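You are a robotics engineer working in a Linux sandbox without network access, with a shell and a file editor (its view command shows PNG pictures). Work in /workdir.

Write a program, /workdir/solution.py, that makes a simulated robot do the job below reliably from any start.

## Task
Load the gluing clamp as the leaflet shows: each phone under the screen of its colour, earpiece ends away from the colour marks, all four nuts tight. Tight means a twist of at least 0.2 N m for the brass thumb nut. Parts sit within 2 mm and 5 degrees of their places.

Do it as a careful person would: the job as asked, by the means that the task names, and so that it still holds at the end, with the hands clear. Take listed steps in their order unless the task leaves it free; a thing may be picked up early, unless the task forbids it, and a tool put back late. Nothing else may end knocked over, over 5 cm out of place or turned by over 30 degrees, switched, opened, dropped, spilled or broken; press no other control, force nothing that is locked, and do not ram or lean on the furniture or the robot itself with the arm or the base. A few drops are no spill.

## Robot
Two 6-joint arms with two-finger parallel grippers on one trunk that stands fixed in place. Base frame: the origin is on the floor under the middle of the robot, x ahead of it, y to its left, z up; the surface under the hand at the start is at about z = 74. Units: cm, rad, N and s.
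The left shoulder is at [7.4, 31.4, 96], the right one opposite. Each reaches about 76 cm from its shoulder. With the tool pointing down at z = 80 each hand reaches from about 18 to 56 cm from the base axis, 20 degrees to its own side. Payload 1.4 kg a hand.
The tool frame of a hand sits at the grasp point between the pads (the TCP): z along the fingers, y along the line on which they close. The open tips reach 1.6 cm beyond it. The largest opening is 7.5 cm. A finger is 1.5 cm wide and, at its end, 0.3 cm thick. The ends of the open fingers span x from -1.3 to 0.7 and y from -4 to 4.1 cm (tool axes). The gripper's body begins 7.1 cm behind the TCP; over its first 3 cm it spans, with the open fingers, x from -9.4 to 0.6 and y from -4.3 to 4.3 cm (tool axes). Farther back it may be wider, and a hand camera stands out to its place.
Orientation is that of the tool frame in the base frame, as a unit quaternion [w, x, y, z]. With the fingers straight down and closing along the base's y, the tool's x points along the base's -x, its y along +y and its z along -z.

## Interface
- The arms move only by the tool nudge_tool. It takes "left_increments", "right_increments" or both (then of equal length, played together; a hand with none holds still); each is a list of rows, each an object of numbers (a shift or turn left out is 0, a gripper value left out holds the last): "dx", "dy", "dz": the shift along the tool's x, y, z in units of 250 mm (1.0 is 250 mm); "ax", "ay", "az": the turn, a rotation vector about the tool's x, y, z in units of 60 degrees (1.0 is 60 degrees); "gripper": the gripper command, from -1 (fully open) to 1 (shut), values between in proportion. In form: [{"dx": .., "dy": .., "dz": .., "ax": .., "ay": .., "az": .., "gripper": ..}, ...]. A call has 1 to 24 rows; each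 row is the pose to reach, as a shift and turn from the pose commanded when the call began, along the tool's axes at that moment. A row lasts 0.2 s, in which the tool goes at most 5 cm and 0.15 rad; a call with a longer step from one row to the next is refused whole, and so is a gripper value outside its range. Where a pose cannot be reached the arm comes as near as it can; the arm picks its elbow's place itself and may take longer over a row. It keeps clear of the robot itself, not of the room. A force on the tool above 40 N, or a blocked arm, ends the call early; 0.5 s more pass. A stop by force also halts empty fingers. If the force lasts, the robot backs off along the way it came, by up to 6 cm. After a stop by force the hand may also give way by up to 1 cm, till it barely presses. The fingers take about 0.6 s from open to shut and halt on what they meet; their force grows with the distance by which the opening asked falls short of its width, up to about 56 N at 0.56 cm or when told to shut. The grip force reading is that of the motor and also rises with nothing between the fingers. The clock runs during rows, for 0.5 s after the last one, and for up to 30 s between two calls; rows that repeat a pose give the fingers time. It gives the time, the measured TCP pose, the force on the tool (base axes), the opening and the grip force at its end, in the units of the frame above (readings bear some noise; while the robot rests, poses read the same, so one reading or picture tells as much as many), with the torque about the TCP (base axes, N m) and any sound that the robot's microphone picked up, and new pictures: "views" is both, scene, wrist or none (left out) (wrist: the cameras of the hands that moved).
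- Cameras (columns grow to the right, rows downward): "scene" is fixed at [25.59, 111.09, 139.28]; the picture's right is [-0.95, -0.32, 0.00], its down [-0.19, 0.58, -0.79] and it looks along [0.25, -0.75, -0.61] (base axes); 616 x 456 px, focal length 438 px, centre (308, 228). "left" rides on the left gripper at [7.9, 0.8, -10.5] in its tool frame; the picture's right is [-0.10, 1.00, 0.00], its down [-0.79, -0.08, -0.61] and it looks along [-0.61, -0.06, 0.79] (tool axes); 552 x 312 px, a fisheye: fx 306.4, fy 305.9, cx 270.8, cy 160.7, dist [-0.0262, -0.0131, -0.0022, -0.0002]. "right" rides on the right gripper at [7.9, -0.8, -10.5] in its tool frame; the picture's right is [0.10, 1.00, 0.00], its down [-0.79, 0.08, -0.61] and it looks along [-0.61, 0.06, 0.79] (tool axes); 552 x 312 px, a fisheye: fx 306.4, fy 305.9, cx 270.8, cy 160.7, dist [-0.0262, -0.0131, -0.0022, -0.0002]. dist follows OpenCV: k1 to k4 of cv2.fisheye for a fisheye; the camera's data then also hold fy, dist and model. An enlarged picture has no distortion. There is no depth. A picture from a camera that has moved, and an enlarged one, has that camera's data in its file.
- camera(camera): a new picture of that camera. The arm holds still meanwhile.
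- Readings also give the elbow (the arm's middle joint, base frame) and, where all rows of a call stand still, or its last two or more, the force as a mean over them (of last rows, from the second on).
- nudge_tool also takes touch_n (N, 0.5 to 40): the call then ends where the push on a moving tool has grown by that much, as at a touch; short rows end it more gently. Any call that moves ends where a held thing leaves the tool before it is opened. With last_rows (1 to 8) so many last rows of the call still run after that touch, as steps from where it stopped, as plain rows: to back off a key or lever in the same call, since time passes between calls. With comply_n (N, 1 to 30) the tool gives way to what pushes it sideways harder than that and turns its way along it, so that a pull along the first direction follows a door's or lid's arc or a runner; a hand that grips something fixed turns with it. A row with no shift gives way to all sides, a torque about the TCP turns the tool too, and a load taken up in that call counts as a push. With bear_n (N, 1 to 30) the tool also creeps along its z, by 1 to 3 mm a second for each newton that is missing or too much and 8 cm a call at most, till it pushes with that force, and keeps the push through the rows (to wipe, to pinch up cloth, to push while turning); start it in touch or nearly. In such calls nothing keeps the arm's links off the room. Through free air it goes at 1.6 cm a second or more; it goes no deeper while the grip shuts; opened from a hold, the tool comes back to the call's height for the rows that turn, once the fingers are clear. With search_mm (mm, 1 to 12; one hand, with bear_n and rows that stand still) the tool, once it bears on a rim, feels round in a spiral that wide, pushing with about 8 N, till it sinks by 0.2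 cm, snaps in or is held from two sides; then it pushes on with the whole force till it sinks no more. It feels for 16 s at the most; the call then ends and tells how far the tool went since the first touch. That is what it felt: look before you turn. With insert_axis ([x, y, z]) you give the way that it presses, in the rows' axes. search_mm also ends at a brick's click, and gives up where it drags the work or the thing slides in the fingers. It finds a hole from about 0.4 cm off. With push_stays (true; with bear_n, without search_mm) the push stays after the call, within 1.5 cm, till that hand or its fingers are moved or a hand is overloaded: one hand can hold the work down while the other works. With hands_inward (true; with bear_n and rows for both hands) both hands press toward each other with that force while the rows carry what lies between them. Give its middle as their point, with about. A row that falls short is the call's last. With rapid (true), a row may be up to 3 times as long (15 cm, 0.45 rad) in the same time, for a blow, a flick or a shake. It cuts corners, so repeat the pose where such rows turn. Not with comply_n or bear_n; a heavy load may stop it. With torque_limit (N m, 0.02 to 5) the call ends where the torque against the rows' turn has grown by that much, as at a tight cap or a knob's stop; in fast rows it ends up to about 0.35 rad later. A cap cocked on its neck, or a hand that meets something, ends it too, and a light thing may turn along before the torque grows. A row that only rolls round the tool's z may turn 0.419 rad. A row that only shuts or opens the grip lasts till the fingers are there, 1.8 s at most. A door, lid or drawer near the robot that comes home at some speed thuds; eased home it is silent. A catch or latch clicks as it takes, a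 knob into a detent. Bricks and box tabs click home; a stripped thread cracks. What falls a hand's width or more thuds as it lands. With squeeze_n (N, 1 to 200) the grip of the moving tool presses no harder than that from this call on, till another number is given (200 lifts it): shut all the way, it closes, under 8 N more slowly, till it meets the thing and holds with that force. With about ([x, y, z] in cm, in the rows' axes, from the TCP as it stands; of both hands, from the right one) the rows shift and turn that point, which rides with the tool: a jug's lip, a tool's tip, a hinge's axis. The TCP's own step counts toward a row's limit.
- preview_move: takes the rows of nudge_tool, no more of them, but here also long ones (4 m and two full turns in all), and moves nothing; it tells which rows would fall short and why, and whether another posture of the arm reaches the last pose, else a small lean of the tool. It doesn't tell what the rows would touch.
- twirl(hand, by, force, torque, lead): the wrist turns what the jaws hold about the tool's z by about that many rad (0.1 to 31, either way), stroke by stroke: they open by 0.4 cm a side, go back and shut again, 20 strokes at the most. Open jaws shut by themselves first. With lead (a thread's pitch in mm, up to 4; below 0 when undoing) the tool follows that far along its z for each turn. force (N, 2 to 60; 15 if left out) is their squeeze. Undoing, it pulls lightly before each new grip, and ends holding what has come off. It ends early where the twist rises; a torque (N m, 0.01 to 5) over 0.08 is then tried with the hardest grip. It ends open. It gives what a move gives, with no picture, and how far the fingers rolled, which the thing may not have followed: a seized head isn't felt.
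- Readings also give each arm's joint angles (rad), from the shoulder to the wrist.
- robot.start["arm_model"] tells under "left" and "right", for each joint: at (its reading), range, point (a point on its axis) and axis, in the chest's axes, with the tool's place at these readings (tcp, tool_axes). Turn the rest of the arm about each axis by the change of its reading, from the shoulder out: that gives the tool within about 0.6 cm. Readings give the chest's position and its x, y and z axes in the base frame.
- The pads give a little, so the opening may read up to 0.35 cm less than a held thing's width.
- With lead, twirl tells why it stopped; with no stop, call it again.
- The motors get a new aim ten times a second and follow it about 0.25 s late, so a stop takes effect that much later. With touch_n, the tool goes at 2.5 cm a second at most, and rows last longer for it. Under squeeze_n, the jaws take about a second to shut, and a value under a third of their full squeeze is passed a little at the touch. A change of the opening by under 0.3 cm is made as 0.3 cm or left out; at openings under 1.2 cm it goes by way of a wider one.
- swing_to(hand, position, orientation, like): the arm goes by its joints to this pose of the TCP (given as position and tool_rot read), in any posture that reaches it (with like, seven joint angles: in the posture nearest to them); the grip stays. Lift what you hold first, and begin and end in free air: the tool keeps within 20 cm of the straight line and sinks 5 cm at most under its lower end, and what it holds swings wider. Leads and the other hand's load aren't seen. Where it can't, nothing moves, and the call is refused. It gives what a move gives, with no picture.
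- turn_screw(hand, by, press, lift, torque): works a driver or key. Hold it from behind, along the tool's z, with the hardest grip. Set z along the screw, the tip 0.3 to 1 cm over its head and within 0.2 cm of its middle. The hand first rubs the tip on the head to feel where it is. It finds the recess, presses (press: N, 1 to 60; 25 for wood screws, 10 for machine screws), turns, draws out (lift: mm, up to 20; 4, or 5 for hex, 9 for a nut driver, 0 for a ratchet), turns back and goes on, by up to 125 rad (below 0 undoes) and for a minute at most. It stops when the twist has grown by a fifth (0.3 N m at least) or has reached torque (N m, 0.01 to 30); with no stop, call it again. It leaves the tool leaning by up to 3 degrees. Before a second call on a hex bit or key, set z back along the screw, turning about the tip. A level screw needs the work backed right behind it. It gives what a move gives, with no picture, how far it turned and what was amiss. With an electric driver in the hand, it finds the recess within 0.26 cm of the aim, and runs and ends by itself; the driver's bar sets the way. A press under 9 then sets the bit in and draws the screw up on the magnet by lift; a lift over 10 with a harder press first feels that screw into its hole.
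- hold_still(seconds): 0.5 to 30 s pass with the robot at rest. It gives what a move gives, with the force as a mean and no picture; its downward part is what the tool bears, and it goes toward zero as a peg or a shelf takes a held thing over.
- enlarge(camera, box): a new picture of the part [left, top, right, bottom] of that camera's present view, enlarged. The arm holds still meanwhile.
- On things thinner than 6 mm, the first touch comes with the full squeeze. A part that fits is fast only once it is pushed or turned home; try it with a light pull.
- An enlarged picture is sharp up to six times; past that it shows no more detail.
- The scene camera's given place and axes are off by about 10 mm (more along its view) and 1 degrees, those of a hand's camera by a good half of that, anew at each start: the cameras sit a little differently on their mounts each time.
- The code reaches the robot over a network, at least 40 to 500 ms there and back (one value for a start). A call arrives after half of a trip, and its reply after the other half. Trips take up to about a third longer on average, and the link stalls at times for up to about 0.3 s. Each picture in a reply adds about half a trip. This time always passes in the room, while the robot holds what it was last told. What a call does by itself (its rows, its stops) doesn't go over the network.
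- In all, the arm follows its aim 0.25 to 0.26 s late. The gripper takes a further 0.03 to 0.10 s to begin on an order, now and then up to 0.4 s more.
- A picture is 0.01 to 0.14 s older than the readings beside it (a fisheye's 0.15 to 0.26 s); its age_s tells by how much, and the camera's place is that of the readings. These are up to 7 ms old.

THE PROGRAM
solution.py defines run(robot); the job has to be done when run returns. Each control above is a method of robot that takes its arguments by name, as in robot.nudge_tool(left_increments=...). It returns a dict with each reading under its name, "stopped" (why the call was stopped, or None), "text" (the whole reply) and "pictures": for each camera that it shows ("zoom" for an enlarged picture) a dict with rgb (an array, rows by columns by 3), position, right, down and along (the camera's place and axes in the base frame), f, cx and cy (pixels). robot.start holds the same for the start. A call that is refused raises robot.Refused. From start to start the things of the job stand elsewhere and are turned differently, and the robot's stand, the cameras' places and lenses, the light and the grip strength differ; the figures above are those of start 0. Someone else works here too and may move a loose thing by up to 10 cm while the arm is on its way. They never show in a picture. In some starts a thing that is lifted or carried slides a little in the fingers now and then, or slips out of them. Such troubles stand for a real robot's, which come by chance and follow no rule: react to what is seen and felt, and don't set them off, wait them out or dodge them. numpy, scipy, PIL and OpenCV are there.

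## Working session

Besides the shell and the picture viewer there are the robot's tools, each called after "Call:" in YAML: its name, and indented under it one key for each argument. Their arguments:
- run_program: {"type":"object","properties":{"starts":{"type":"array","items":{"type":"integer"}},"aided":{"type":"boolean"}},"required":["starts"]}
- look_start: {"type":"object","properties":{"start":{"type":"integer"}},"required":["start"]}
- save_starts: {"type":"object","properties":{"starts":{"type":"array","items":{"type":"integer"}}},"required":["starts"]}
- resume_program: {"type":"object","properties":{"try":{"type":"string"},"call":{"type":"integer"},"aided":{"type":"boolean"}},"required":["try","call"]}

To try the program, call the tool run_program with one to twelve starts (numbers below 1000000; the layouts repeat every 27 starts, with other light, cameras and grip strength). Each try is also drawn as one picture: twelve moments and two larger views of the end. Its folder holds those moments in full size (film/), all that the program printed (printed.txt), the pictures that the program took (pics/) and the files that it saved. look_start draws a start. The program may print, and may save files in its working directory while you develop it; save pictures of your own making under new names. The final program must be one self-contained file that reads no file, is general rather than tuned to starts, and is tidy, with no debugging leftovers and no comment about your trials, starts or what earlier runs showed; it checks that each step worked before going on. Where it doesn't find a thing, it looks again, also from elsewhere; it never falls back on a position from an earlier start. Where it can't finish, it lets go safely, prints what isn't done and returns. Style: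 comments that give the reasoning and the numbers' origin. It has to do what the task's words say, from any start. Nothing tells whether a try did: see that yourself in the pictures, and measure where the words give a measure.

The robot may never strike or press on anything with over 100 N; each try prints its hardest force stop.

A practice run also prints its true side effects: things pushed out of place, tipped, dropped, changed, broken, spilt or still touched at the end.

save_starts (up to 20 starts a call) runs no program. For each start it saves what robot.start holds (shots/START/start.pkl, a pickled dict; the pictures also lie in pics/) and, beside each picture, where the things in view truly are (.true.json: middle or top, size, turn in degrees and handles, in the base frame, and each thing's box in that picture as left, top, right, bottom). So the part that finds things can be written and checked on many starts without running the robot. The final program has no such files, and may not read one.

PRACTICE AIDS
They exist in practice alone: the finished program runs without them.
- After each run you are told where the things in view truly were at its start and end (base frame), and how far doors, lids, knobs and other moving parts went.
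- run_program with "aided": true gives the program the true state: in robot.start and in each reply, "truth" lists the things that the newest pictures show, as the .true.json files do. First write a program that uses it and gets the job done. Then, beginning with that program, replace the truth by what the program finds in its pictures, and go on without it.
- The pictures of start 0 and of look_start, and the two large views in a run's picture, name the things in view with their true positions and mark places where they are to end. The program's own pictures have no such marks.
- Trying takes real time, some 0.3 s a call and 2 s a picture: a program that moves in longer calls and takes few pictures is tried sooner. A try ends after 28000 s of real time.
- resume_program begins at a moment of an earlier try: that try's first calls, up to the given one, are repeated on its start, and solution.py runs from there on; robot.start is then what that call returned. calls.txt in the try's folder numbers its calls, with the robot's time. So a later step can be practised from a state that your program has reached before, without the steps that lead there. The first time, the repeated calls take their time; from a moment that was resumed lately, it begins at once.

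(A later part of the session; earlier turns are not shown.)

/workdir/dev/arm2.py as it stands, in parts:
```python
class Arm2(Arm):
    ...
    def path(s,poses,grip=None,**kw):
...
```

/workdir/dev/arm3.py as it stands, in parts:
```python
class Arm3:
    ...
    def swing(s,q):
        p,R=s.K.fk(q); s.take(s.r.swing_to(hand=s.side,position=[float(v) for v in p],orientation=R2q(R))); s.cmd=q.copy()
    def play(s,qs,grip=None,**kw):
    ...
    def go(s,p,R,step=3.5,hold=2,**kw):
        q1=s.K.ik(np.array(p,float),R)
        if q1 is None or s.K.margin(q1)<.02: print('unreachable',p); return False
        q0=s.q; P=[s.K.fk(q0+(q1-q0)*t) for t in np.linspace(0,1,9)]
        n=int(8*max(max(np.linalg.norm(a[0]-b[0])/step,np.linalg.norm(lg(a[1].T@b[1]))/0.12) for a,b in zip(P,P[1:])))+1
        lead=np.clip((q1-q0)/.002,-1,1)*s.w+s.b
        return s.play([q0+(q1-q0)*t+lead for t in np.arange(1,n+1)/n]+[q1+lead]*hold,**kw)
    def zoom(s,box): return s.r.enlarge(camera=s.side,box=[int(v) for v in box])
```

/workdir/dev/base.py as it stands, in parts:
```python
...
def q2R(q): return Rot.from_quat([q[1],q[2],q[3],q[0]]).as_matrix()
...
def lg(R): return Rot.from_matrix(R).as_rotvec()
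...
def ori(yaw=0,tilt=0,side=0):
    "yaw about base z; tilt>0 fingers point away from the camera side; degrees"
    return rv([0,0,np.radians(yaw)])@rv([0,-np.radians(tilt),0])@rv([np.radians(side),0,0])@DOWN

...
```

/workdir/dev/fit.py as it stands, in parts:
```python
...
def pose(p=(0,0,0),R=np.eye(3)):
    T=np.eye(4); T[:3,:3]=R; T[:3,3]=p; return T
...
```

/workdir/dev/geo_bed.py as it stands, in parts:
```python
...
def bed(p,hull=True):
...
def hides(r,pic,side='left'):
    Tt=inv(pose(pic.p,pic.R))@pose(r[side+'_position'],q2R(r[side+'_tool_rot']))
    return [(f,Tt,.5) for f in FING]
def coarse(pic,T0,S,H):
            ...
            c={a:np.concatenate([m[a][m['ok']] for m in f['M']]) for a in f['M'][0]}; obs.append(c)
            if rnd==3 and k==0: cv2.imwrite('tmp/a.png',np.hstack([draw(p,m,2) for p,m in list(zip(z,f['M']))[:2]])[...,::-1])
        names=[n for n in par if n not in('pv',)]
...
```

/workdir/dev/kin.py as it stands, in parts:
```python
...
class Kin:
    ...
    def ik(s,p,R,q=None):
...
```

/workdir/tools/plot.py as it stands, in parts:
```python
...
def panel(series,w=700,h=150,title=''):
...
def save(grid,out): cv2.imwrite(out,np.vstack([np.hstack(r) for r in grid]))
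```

```bash
cd /workdir; cat > tmp/t.py <<'EOF'
import pickle,numpy as np,sys,cv2
sys.path.insert(0,'tools'); from plot import *
rec=pickle.load(open('runs/007_start2/rec.pkl','rb'))
q0,t,c,a,b,i=[np.degrees(np.array([r[k] for r in rec])) for k in range(6)]; i=np.round(np.radians(i)).astype(int)
save([[panel([((t-q0)[i%3==k,j],(a-t)[i%3==k,j]) for k in range(3)],500,130,'err vs step q%d'%j),panel([((t-q0)[i%2==k,j],(b-a)[i%2==k,j]) for k in range(2)],500,130,'after: blue relaxed, red held')] for j in range(6)],'tmp/a.png')
L=pickle.load(open('runs/007_start2/log.pkl','rb'))
Z=[(k,x[3]['zoom']['rgb']) for k,x in enumerate(L) if 'zoom' in x[3]]
print([k for k,_ in Z])
ims=[]
for k,im in Z:
    im=cv2.resize(im,(330,330),interpolation=cv2.INTER_AREA); cv2.putText(im,str(k),(5,20),0,.7,(255,255,0),2); ims.append(im)
while len(ims)%6: ims.append(ims[0]*0)
cv2.imwrite('tmp/b.png',np.vstack([np.hstack(ims[k:k+6]) for k in range(0,len(ims),6)])[...,::-1])
EOF
python3 tmp/t.py
```

```text
[4, 6, 8, 10, 12, 14, 17, 19, 21, 23, 25, 28, 29, 31, 32, 34, 35, 37, 38, 40, 41, 45, 47, 49, 51, 53, 57]
```

View /workdir/tmp/a.png

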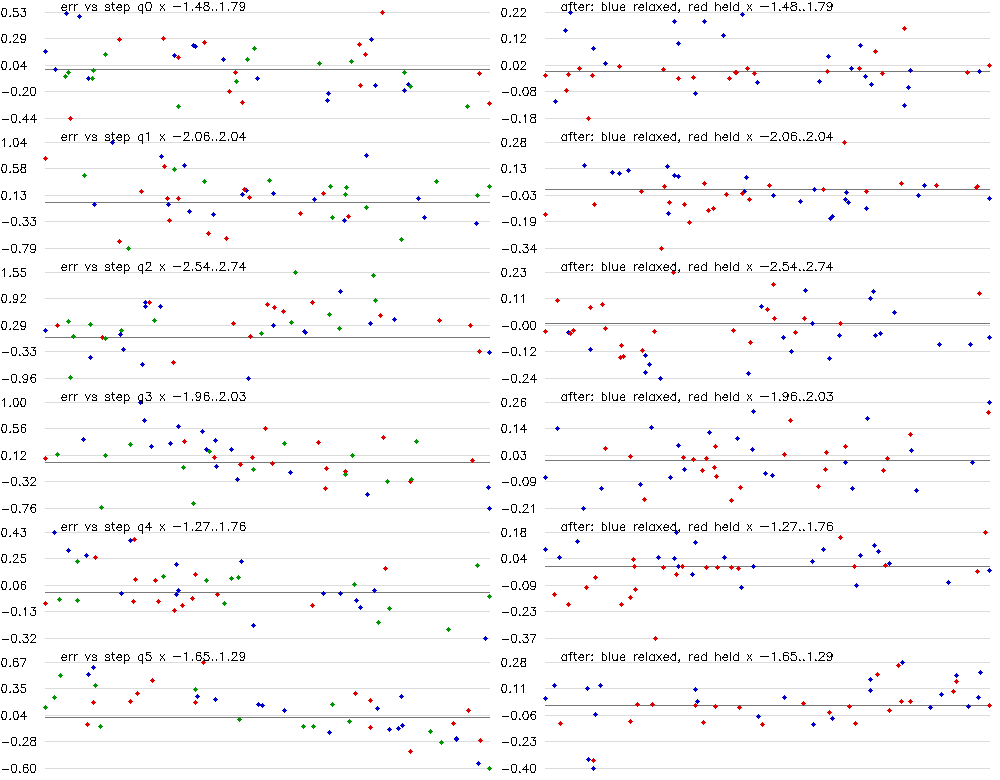

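View /workdir/tmp/b.png

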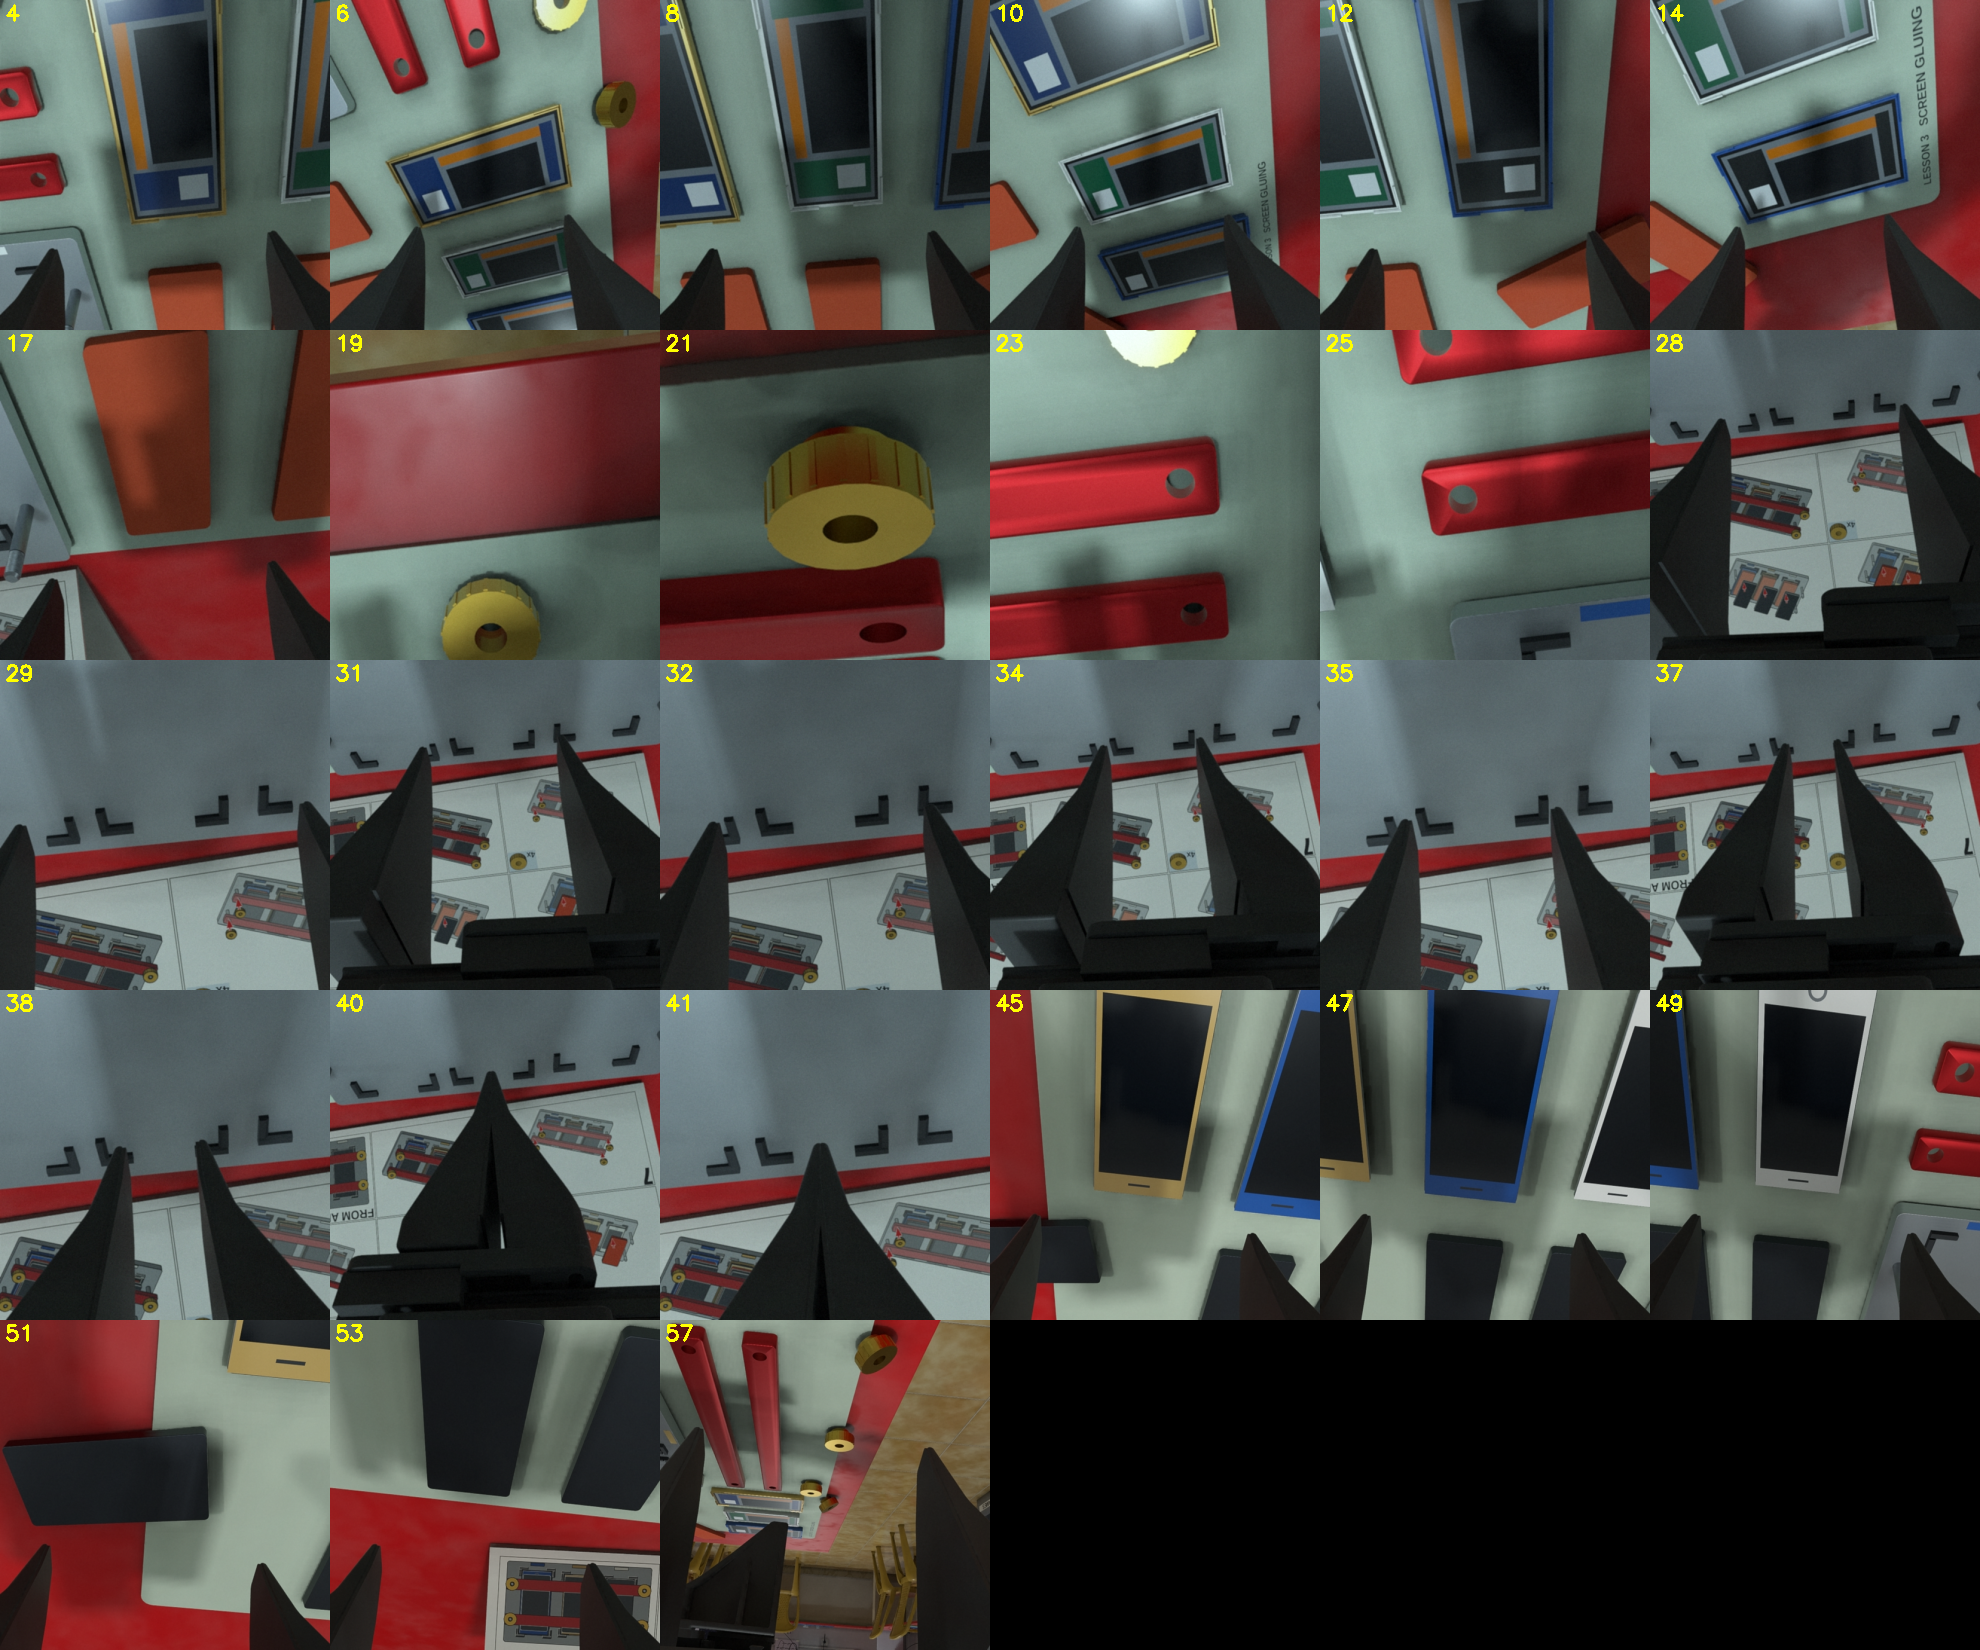

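```bash
cd /workdir; cat > dev/e6.py <<'EOF'
def experiment(robot):
    L=Arm3(robot,'left'); Rr=Arm3(robot,'right')
    p,R=(48,20,85),ori(0,5)
    L.go(p,R); q=L.K.ik(np.array(p,float),R); rec=[]
    def do(qs):
        L.play(qs); rec.append((L.cmd,L.q,np.array(L.last['left_joint angles'])[L.K.use],L.p,L.last['time_s']))
    sg=np.array([1,1,-1,1,1,1])*L.w
    for a in list(np.arange(0,2,.1))+list(np.arange(2,-2,-.1))+list(np.arange(-2,1.5,.1))+[1.5]*8+[.5]*8:
        do([q+sg*a])
    for a in [1.5,2,2.5,3,2,1,0,-1,-2,-3,-2,-1,0,1,2]:
        c=L.cmd; do([c+(q+sg*a-c)*k/4 for k in range(1,5)]); do([L.cmd])
    pickle.dump(rec,open('rec.pkl','wb'))
EOF
cat dev/base.py dev/kin.py dev/arm3.py dev/e6.py > solution.py
cat > tmp/t.py <<'EOF'
import pickle,numpy as np,sys,cv2
sys.path.insert(0,'tools'); from plot import *
rec=pickle.load(open(sys.argv[1]+'/rec.pkl','rb'))
c,q,j=[np.degrees(np.array([r[k] for r in rec])) for k in range(3)]; P=np.array([r[3] for r in rec])
save([[panel([c[:,k],q[:,k],j[:,k]],1000,200,'q%d'%k),panel([(c-q)[:,k],(j-q)[:,k]],800,200)] for k in range(6)],'tmp/a.png')
print(P[95:111].T)
EOF
```

```text
(no output)
```

Call:
run_program:
  starts: [2]

```text
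start 2: the program ran to its end; ended at 126 s after 143 calls; force stops 0; side effects: none; picture: runs/008_start2/film.png
truly, at the start (base frame, cm): gluing clamp bed middle [56.7, 20.0, 77.6], turned -90.0 degrees; open white phone middle [42.1, 50.0, 74.8], turned -90.0 degrees; white replacement screen middle [42.1, -1.0, 75.4], turned -90.0 degrees; orange foam pad middle [55.1, 64.1, 74.8], turned 28.0 degrees; black platen middle [58.3, -1.0, 74.8], turned -90.0 degrees; open gold phone middle [42.1, 41.0, 74.8], turned -90.0 degrees; gold replacement screen middle [42.1, -19.0, 75.4], turned -90.0 degrees; orange foam pad middle [58.3, 50.0, 74.8], turned -90.0 degrees; black platen middle [58.3, -10.0, 74.8], turned -90.0 degrees; open blue phone middle [42.1, 59.0, 74.8], turned -90.0 degrees; blue replacement screen middle [42.1, -10.0, 75.4], turned -90.0 degrees; orange foam pad middle [58.3, 41.0, 74.8], turned -90.0 degrees; black platen middle [54.9, -27.2, 74.7], turned 11.0 degrees; red clamp bar middle [44.5, 20.0, 74.9], turned -90.0 degrees; red clamp bar middle [39.9, 20.0, 74.9], turned -90.0 degrees; brass thumb nut middle [35.2, 33.0, 75.1], turned -120.0 degrees
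truly, at the end (base frame, cm): gluing clamp bed middle [56.7, 20.0, 77.6], turned -90.0 degrees; open white phone middle [42.1, 50.0, 74.8], turned -90.0 degrees; white replacement screen middle [42.1, -1.0, 75.4], turned -90.0 degrees; orange foam pad middle [55.1, 64.1, 74.8], turned 28.0 degrees; black platen middle [58.3, -1.0, 74.8], turned -90.0 degrees; open gold phone middle [42.1, 41.0, 74.8], turned -90.0 degrees; gold replacement screen middle [42.1, -19.0, 75.4], turned -90.0 degrees; orange foam pad middle [58.3, 50.0, 74.8], turned -90.0 degrees; black platen middle [58.3, -10.0, 74.8], turned -90.0 degrees; open blue phone middle [42.1, 59.0, 74.8], turned -90.0 degrees; blue replacement screen middle [42.1, -10.0, 75.4], turned -90.0 degrees; orange foam pad middle [58.3, 41.0, 74.8], turned -90.0 degrees; black platen middle [54.9, -27.2, 74.7], turned 11.0 degrees; red clamp bar middle [44.5, 20.0, 74.9], turned -90.0 degrees; red clamp bar middle [39.9, 20.0, 74.9], turned -90.0 degrees; brass thumb nut middle [35.2, 33.0, 75.1], turned -120.0 degrees
```

```bash
cd /workdir; python3 tmp/t.py runs/008_start2
```

```text
[[47.97 47.98 47.98 47.96 47.97 47.97 47.97 47.97 48.   47.99 48.   48.
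  48.   48.   48.   48.  ]
 [19.93 19.92 19.91 19.9  19.9  19.89 19.89 19.88 19.92 19.9  19.9  19.9
  19.9  19.89 19.89 19.89]
 [84.99 84.99 84.99 85.01 85.01 85.01 85.   85.   85.04 85.04 85.04 85.04
  85.04 85.04 85.04 85.04]]
```

View /workdir/tmp/a.png

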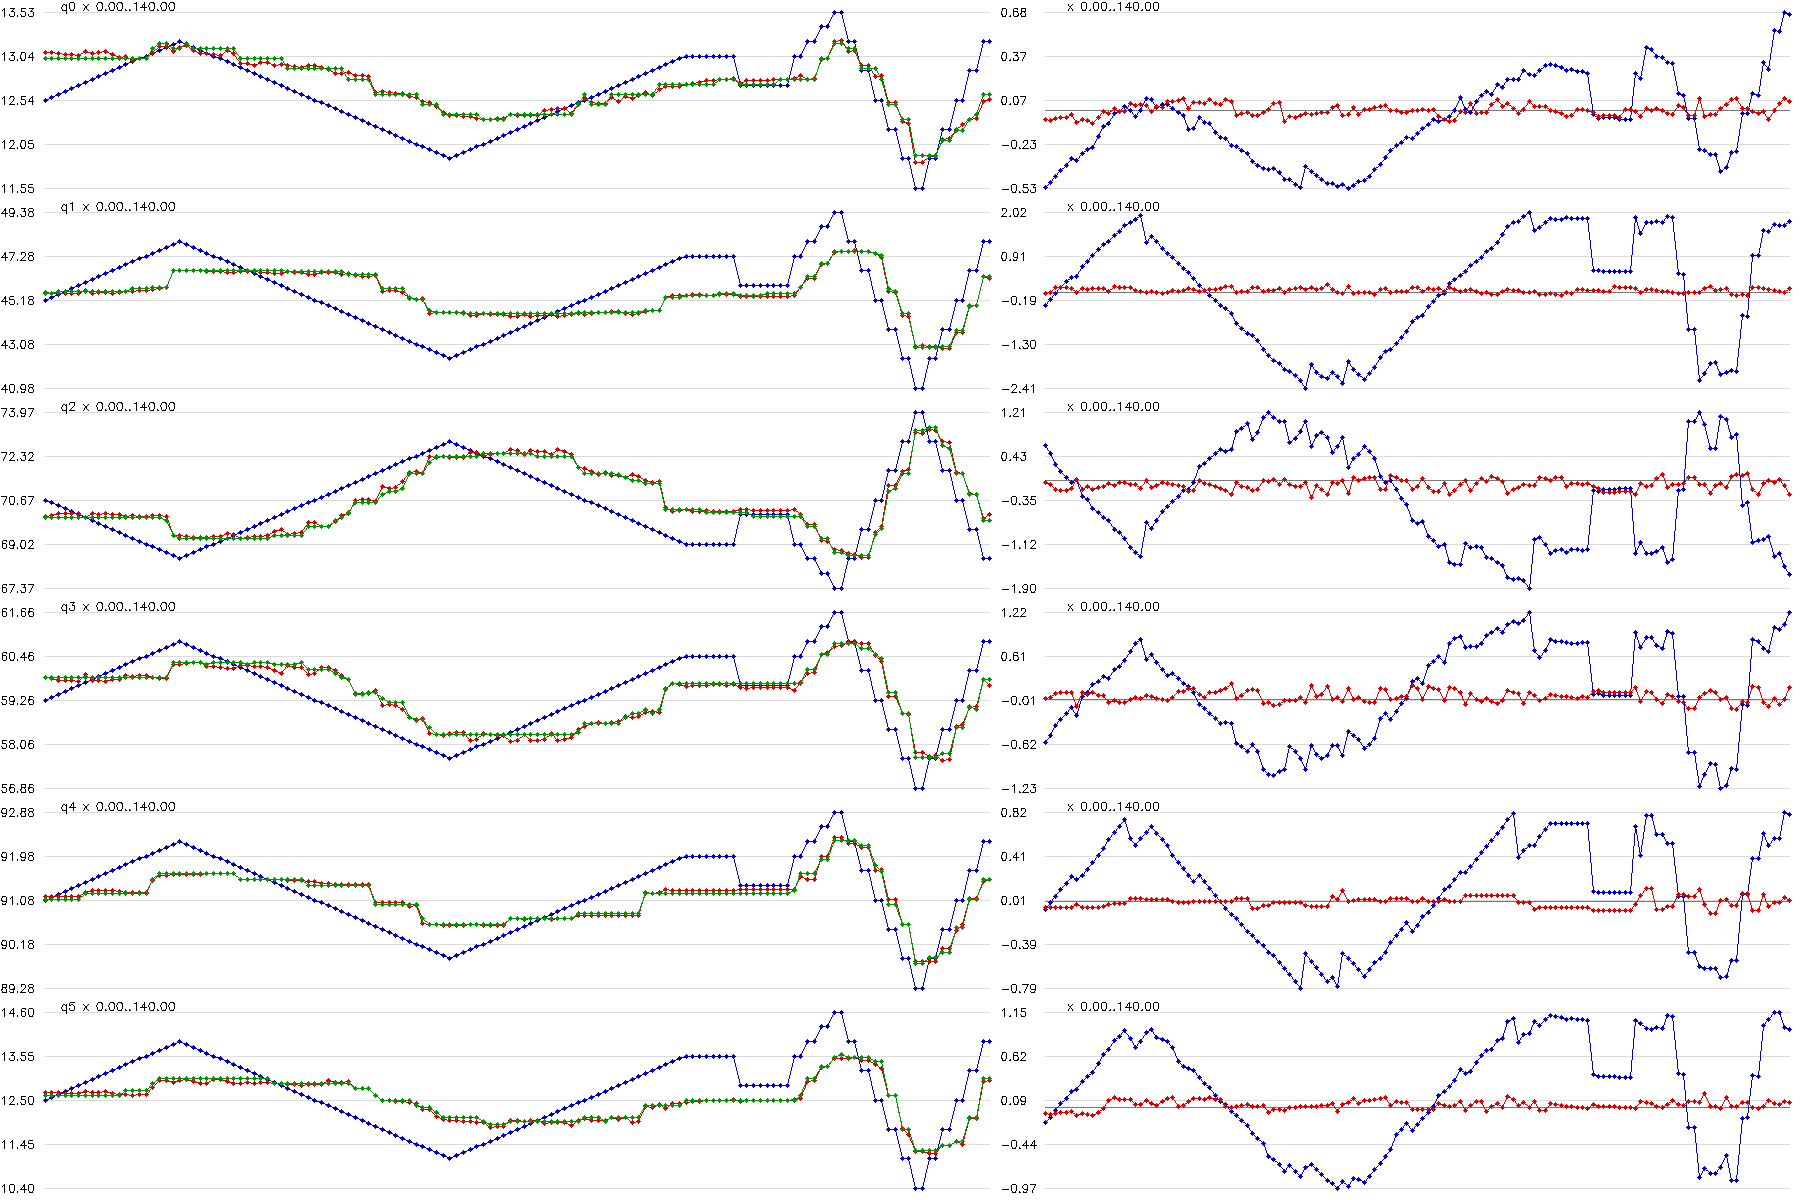

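```bash
cd /workdir; cat > dev/e7.py <<'EOF'
def experiment(robot):
    L=Arm3(robot,'left'); Rr=Arm3(robot,'right')
    Rr.swing(Rr.K.ik(np.array([25,-40,95.]),ori()))
    p,R=(50,30,84),ori(0,5)
    L.go(p,R,views='wrist'); q=L.K.ik(np.array(p,float),R); rec=[]
    W=np.radians([.5,2.1,1.4,1.0,.75,1.0]); rng=np.random.default_rng(1)
    for js in ([0,1],[4,2],[5,3]):
        for i in range(36):
            q0=L.q.copy(); d=np.zeros(6)
            for j in js:
                sg=np.sign(q[j]-q0[j]) if abs(q[j]-q0[j])>.5*W[j] else rng.choice([-1,1])
                d[j]=sg*W[j]*rng.uniform(.9,2.0)
            L.play([q0+d,q0,q0]); L.zoom((130,0,420,160))
            rec.append((js,q0,d,L.q,len(robot.L)-1))
    pickle.dump(rec,open('rec.pkl','wb'))
EOF
cat dev/base.py dev/kin.py dev/arm3.py dev/e7.py > solution.py
cat > tmp/t.py <<'EOF'
import sys; sys.path.insert(0,'tools'); from plot import *
__name__='x'; exec(open('dev/geo_bed.py').read())
run=sys.argv[1]; rec=pickle.load(open(run+'/rec.pkl','rb')); L=pickle.load(open(run+'/log.pkl','rb'))
K=Kin(L[0][2],'left'); par=pickle.load(open('tmp/bedpar.pkl','rb')); S=bed(par); Tb=pose((51.7,30,75.6))
i0=[i for i,x in enumerate(L) if 'left' in x[3]][0]; pic=Pic(L[i0][3]['left']); r=L[i0][2]; H=hides(r,pic)
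T=fit([pic],coarse(pic,inv(pose(pic.p,pic.R))@Tb,S,H),S,hide=H)['T']; E=pose(pic.p,pic.R)@T
Tct=inv(pose(pic.p,pic.R))@pose(r['left_position'],q2R(r['left_tool_rot']))
out=[]
for js,q0,d,q1,i in rec:
    pic=Pic(L[i][3]['zoom']); f=fit([pic],inv(pose(pic.p,pic.R))@E,S,hide=H,reaches=(.02,.008,.003))
    Tt=E@inv(f['T'])@Tct; Tr=pose(pic.p,pic.R)@Tct
    out.append(np.r_[K.ik(Tt[:3,3],Tt[:3,:3],q1),Tt[:3,3]-Tr[:3,3],np.degrees(lg(Tt[:3,:3]@Tr[:3,:3].T)),Tt[:3,3]])
out=np.array(out); pickle.dump(out,open('tmp/o.pkl','wb'))
q0,d,q1=[np.degrees(np.array([r[k] for r in rec])) for k in (1,2,3)]; qt=np.degrees(out[:,:6])
save([[panel([(d[:,k],(q1-q0)[:,k])],500,180,'pulse q%d'%k),panel([q1[:,k],qt[:,k]],700,180,'read/true'),panel([out[:,6+k]],600,180,'true-read '+'x y z rx ry rz'.split()[k])] for k in range(6)],'tmp/a.png')
EOF
```

```text
(no output)
```

Call:
run_program:
  starts: [0]

```text
start 0: the program ran to its end; ended at 170 s after 219 calls; force stops 0; side effects: none; picture: runs/009_start0/film.png
truly, at the start (base frame, cm): gluing clamp bed middle [51.7, 30.0, 77.6], turned -90.0 degrees; open white phone middle [35.2, 60.7, 74.8], turned 94.0 degrees; white replacement screen middle [37.1, 9.0, 75.4], turned -90.0 degrees; orange foam pad middle [53.3, 69.0, 74.8], turned -90.0 degrees; black platen middle [53.3, 9.0, 74.8], turned -90.0 degrees; open gold phone middle [37.1, 51.0, 74.8], turned -90.0 degrees; gold replacement screen middle [37.1, -9.0, 75.4], turned -90.0 degrees; orange foam pad middle [49.4, 59.3, 74.8], turned -102.0 degrees; black platen middle [59.9, -4.4, 74.8], turned 83.0 degrees; open blue phone middle [35.8, 73.0, 74.8], turned -110.0 degrees; blue replacement screen middle [37.1, 0.0, 75.4], turned -90.0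 degrees; orange foam pad middle [53.3, 51.0, 74.8], turned -90.0 degrees; black platen middle [54.3, -18.8, 74.6], turned 160.0 degrees; red clamp bar middle [39.5, 30.0, 74.9], turned -90.0 degrees; red clamp bar middle [34.9, 30.0, 74.9], turned -90.0 degrees; brass thumb nut middle [28.2, 40.0, 75.1], turned -109.0 degrees
truly, at the end (base frame, cm): gluing clamp bed middle [51.7, 30.0, 77.6], turned -90.0 degrees; open white phone middle [35.2, 60.7, 74.8], turned 94.0 degrees; white replacement screen middle [37.1, 9.0, 75.4], turned -90.0 degrees; orange foam pad middle [53.3, 69.0, 74.8], turned -90.0 degrees; black platen middle [53.3, 9.0, 74.8], turned -90.0 degrees; open gold phone middle [37.1, 51.0, 74.8], turned -90.0 degrees; gold replacement screen middle [37.1, -9.0, 75.4], turned -90.0 degrees; orange foam pad middle [49.4, 59.3, 74.8], turned -102.0 degrees; black platen middle [59.9, -4.4, 74.8], turned 83.0 degrees; open blue phone middle [35.8, 73.0, 74.8], turned -110.0 degrees; blue replacement screen middle [37.1, 0.0, 75.4], turned -90.0 degrees; orange foam pad middle [53.3, 51.0, 74.8], turned -90.0 degrees; black platen middle [54.3, -18.8, 74.6], turned 160.0 degrees; red clamp bar middle [39.5, 30.0, 74.9], turned -90.0 degrees; red clamp bar middle [34.9, 30.0, 74.9], turned -90.0 degrees; brass thumb nut middle [28.2, 40.0, 75.1], turned -109.0 degrees
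```

```bash
cd /workdir; python3 tmp/t.py runs/009_start0
```

```text
(no output)
```

View /workdir/tmp/a.png

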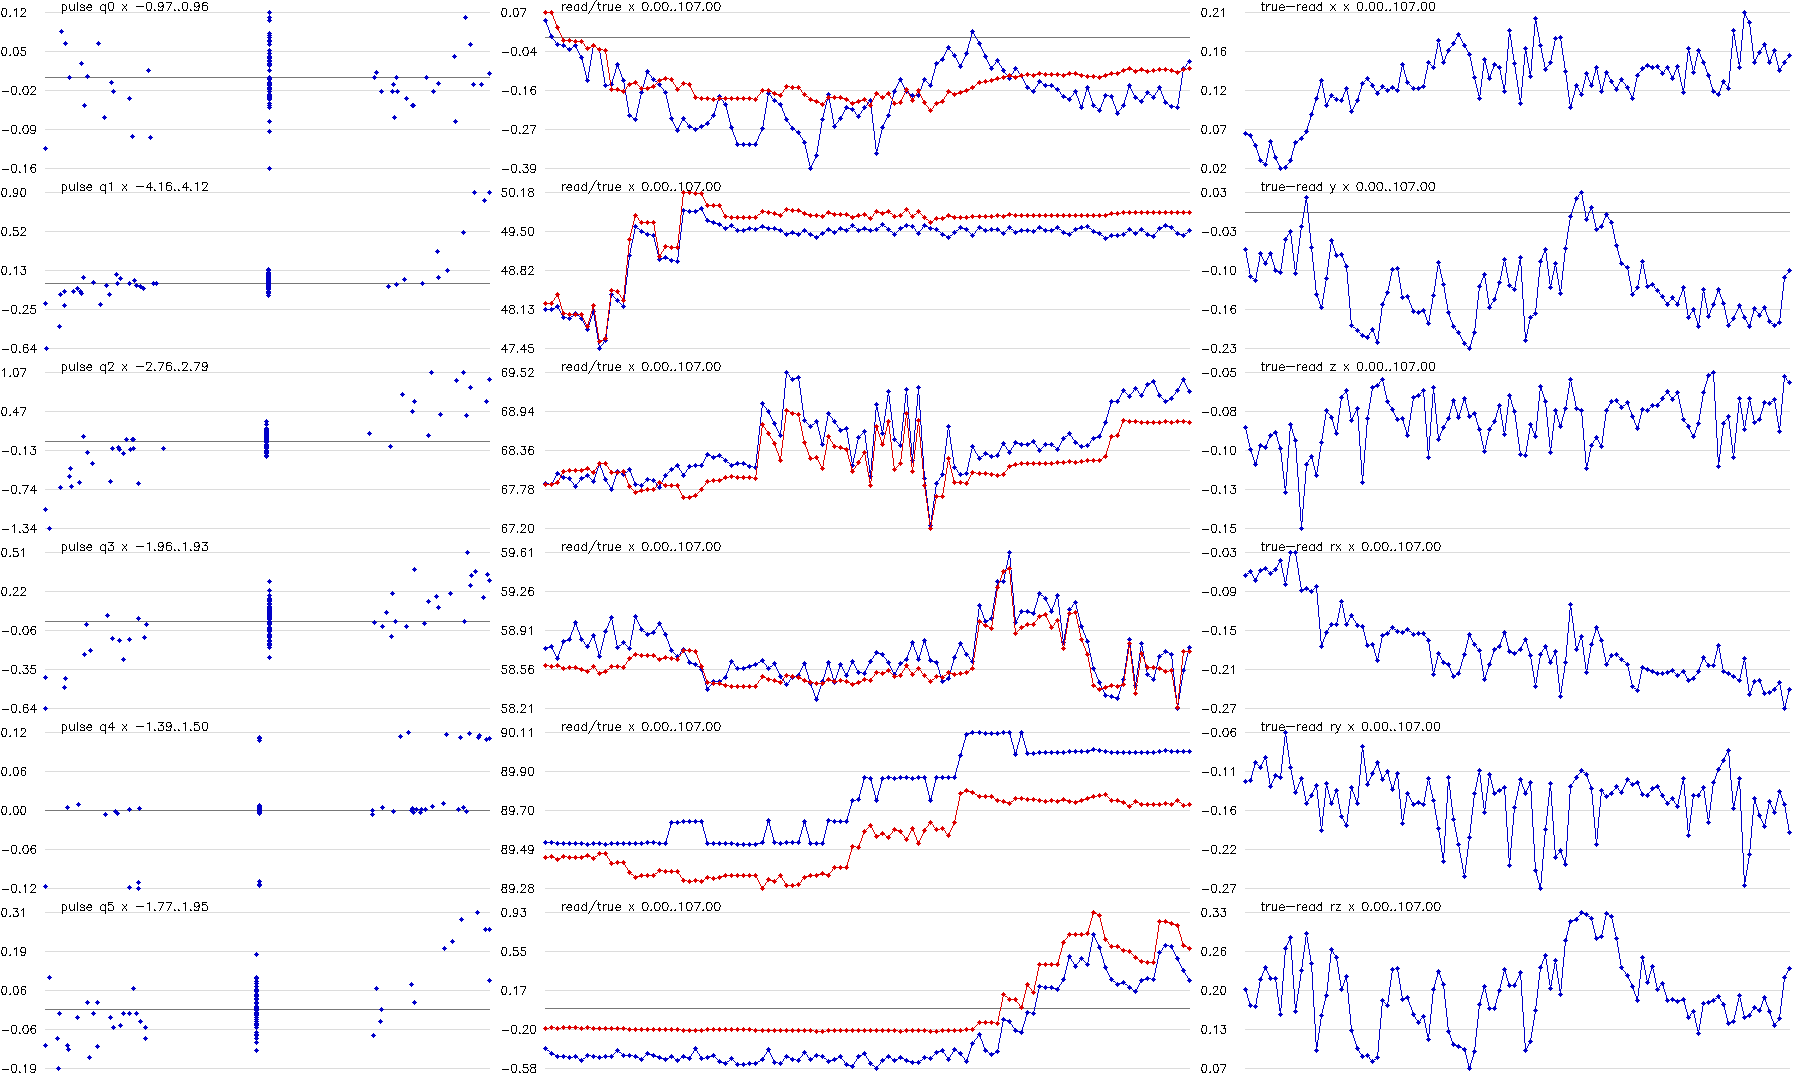

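```bash
cd /workdir; ls; ls dev tools runs shots
```

```text
dev
pics
runs
shots
solution.py
start0
tmp
tools
dev:
arm2.py
arm3.py
base.py
cam.py
e1.py
e2.py
e3.py
e4.py
e5.py
e6.py
e7.py
fit.py
geo_bed.py
kin.py

runs:
001_start0
003_start0
004_start0
005_start0
006_start0
007_start2
008_start2
009_start0

shots:
0
1
10
11
12
13
2
3
4
5
6
7
8
9

tools:
mont.py
plot.py
tab.py
```

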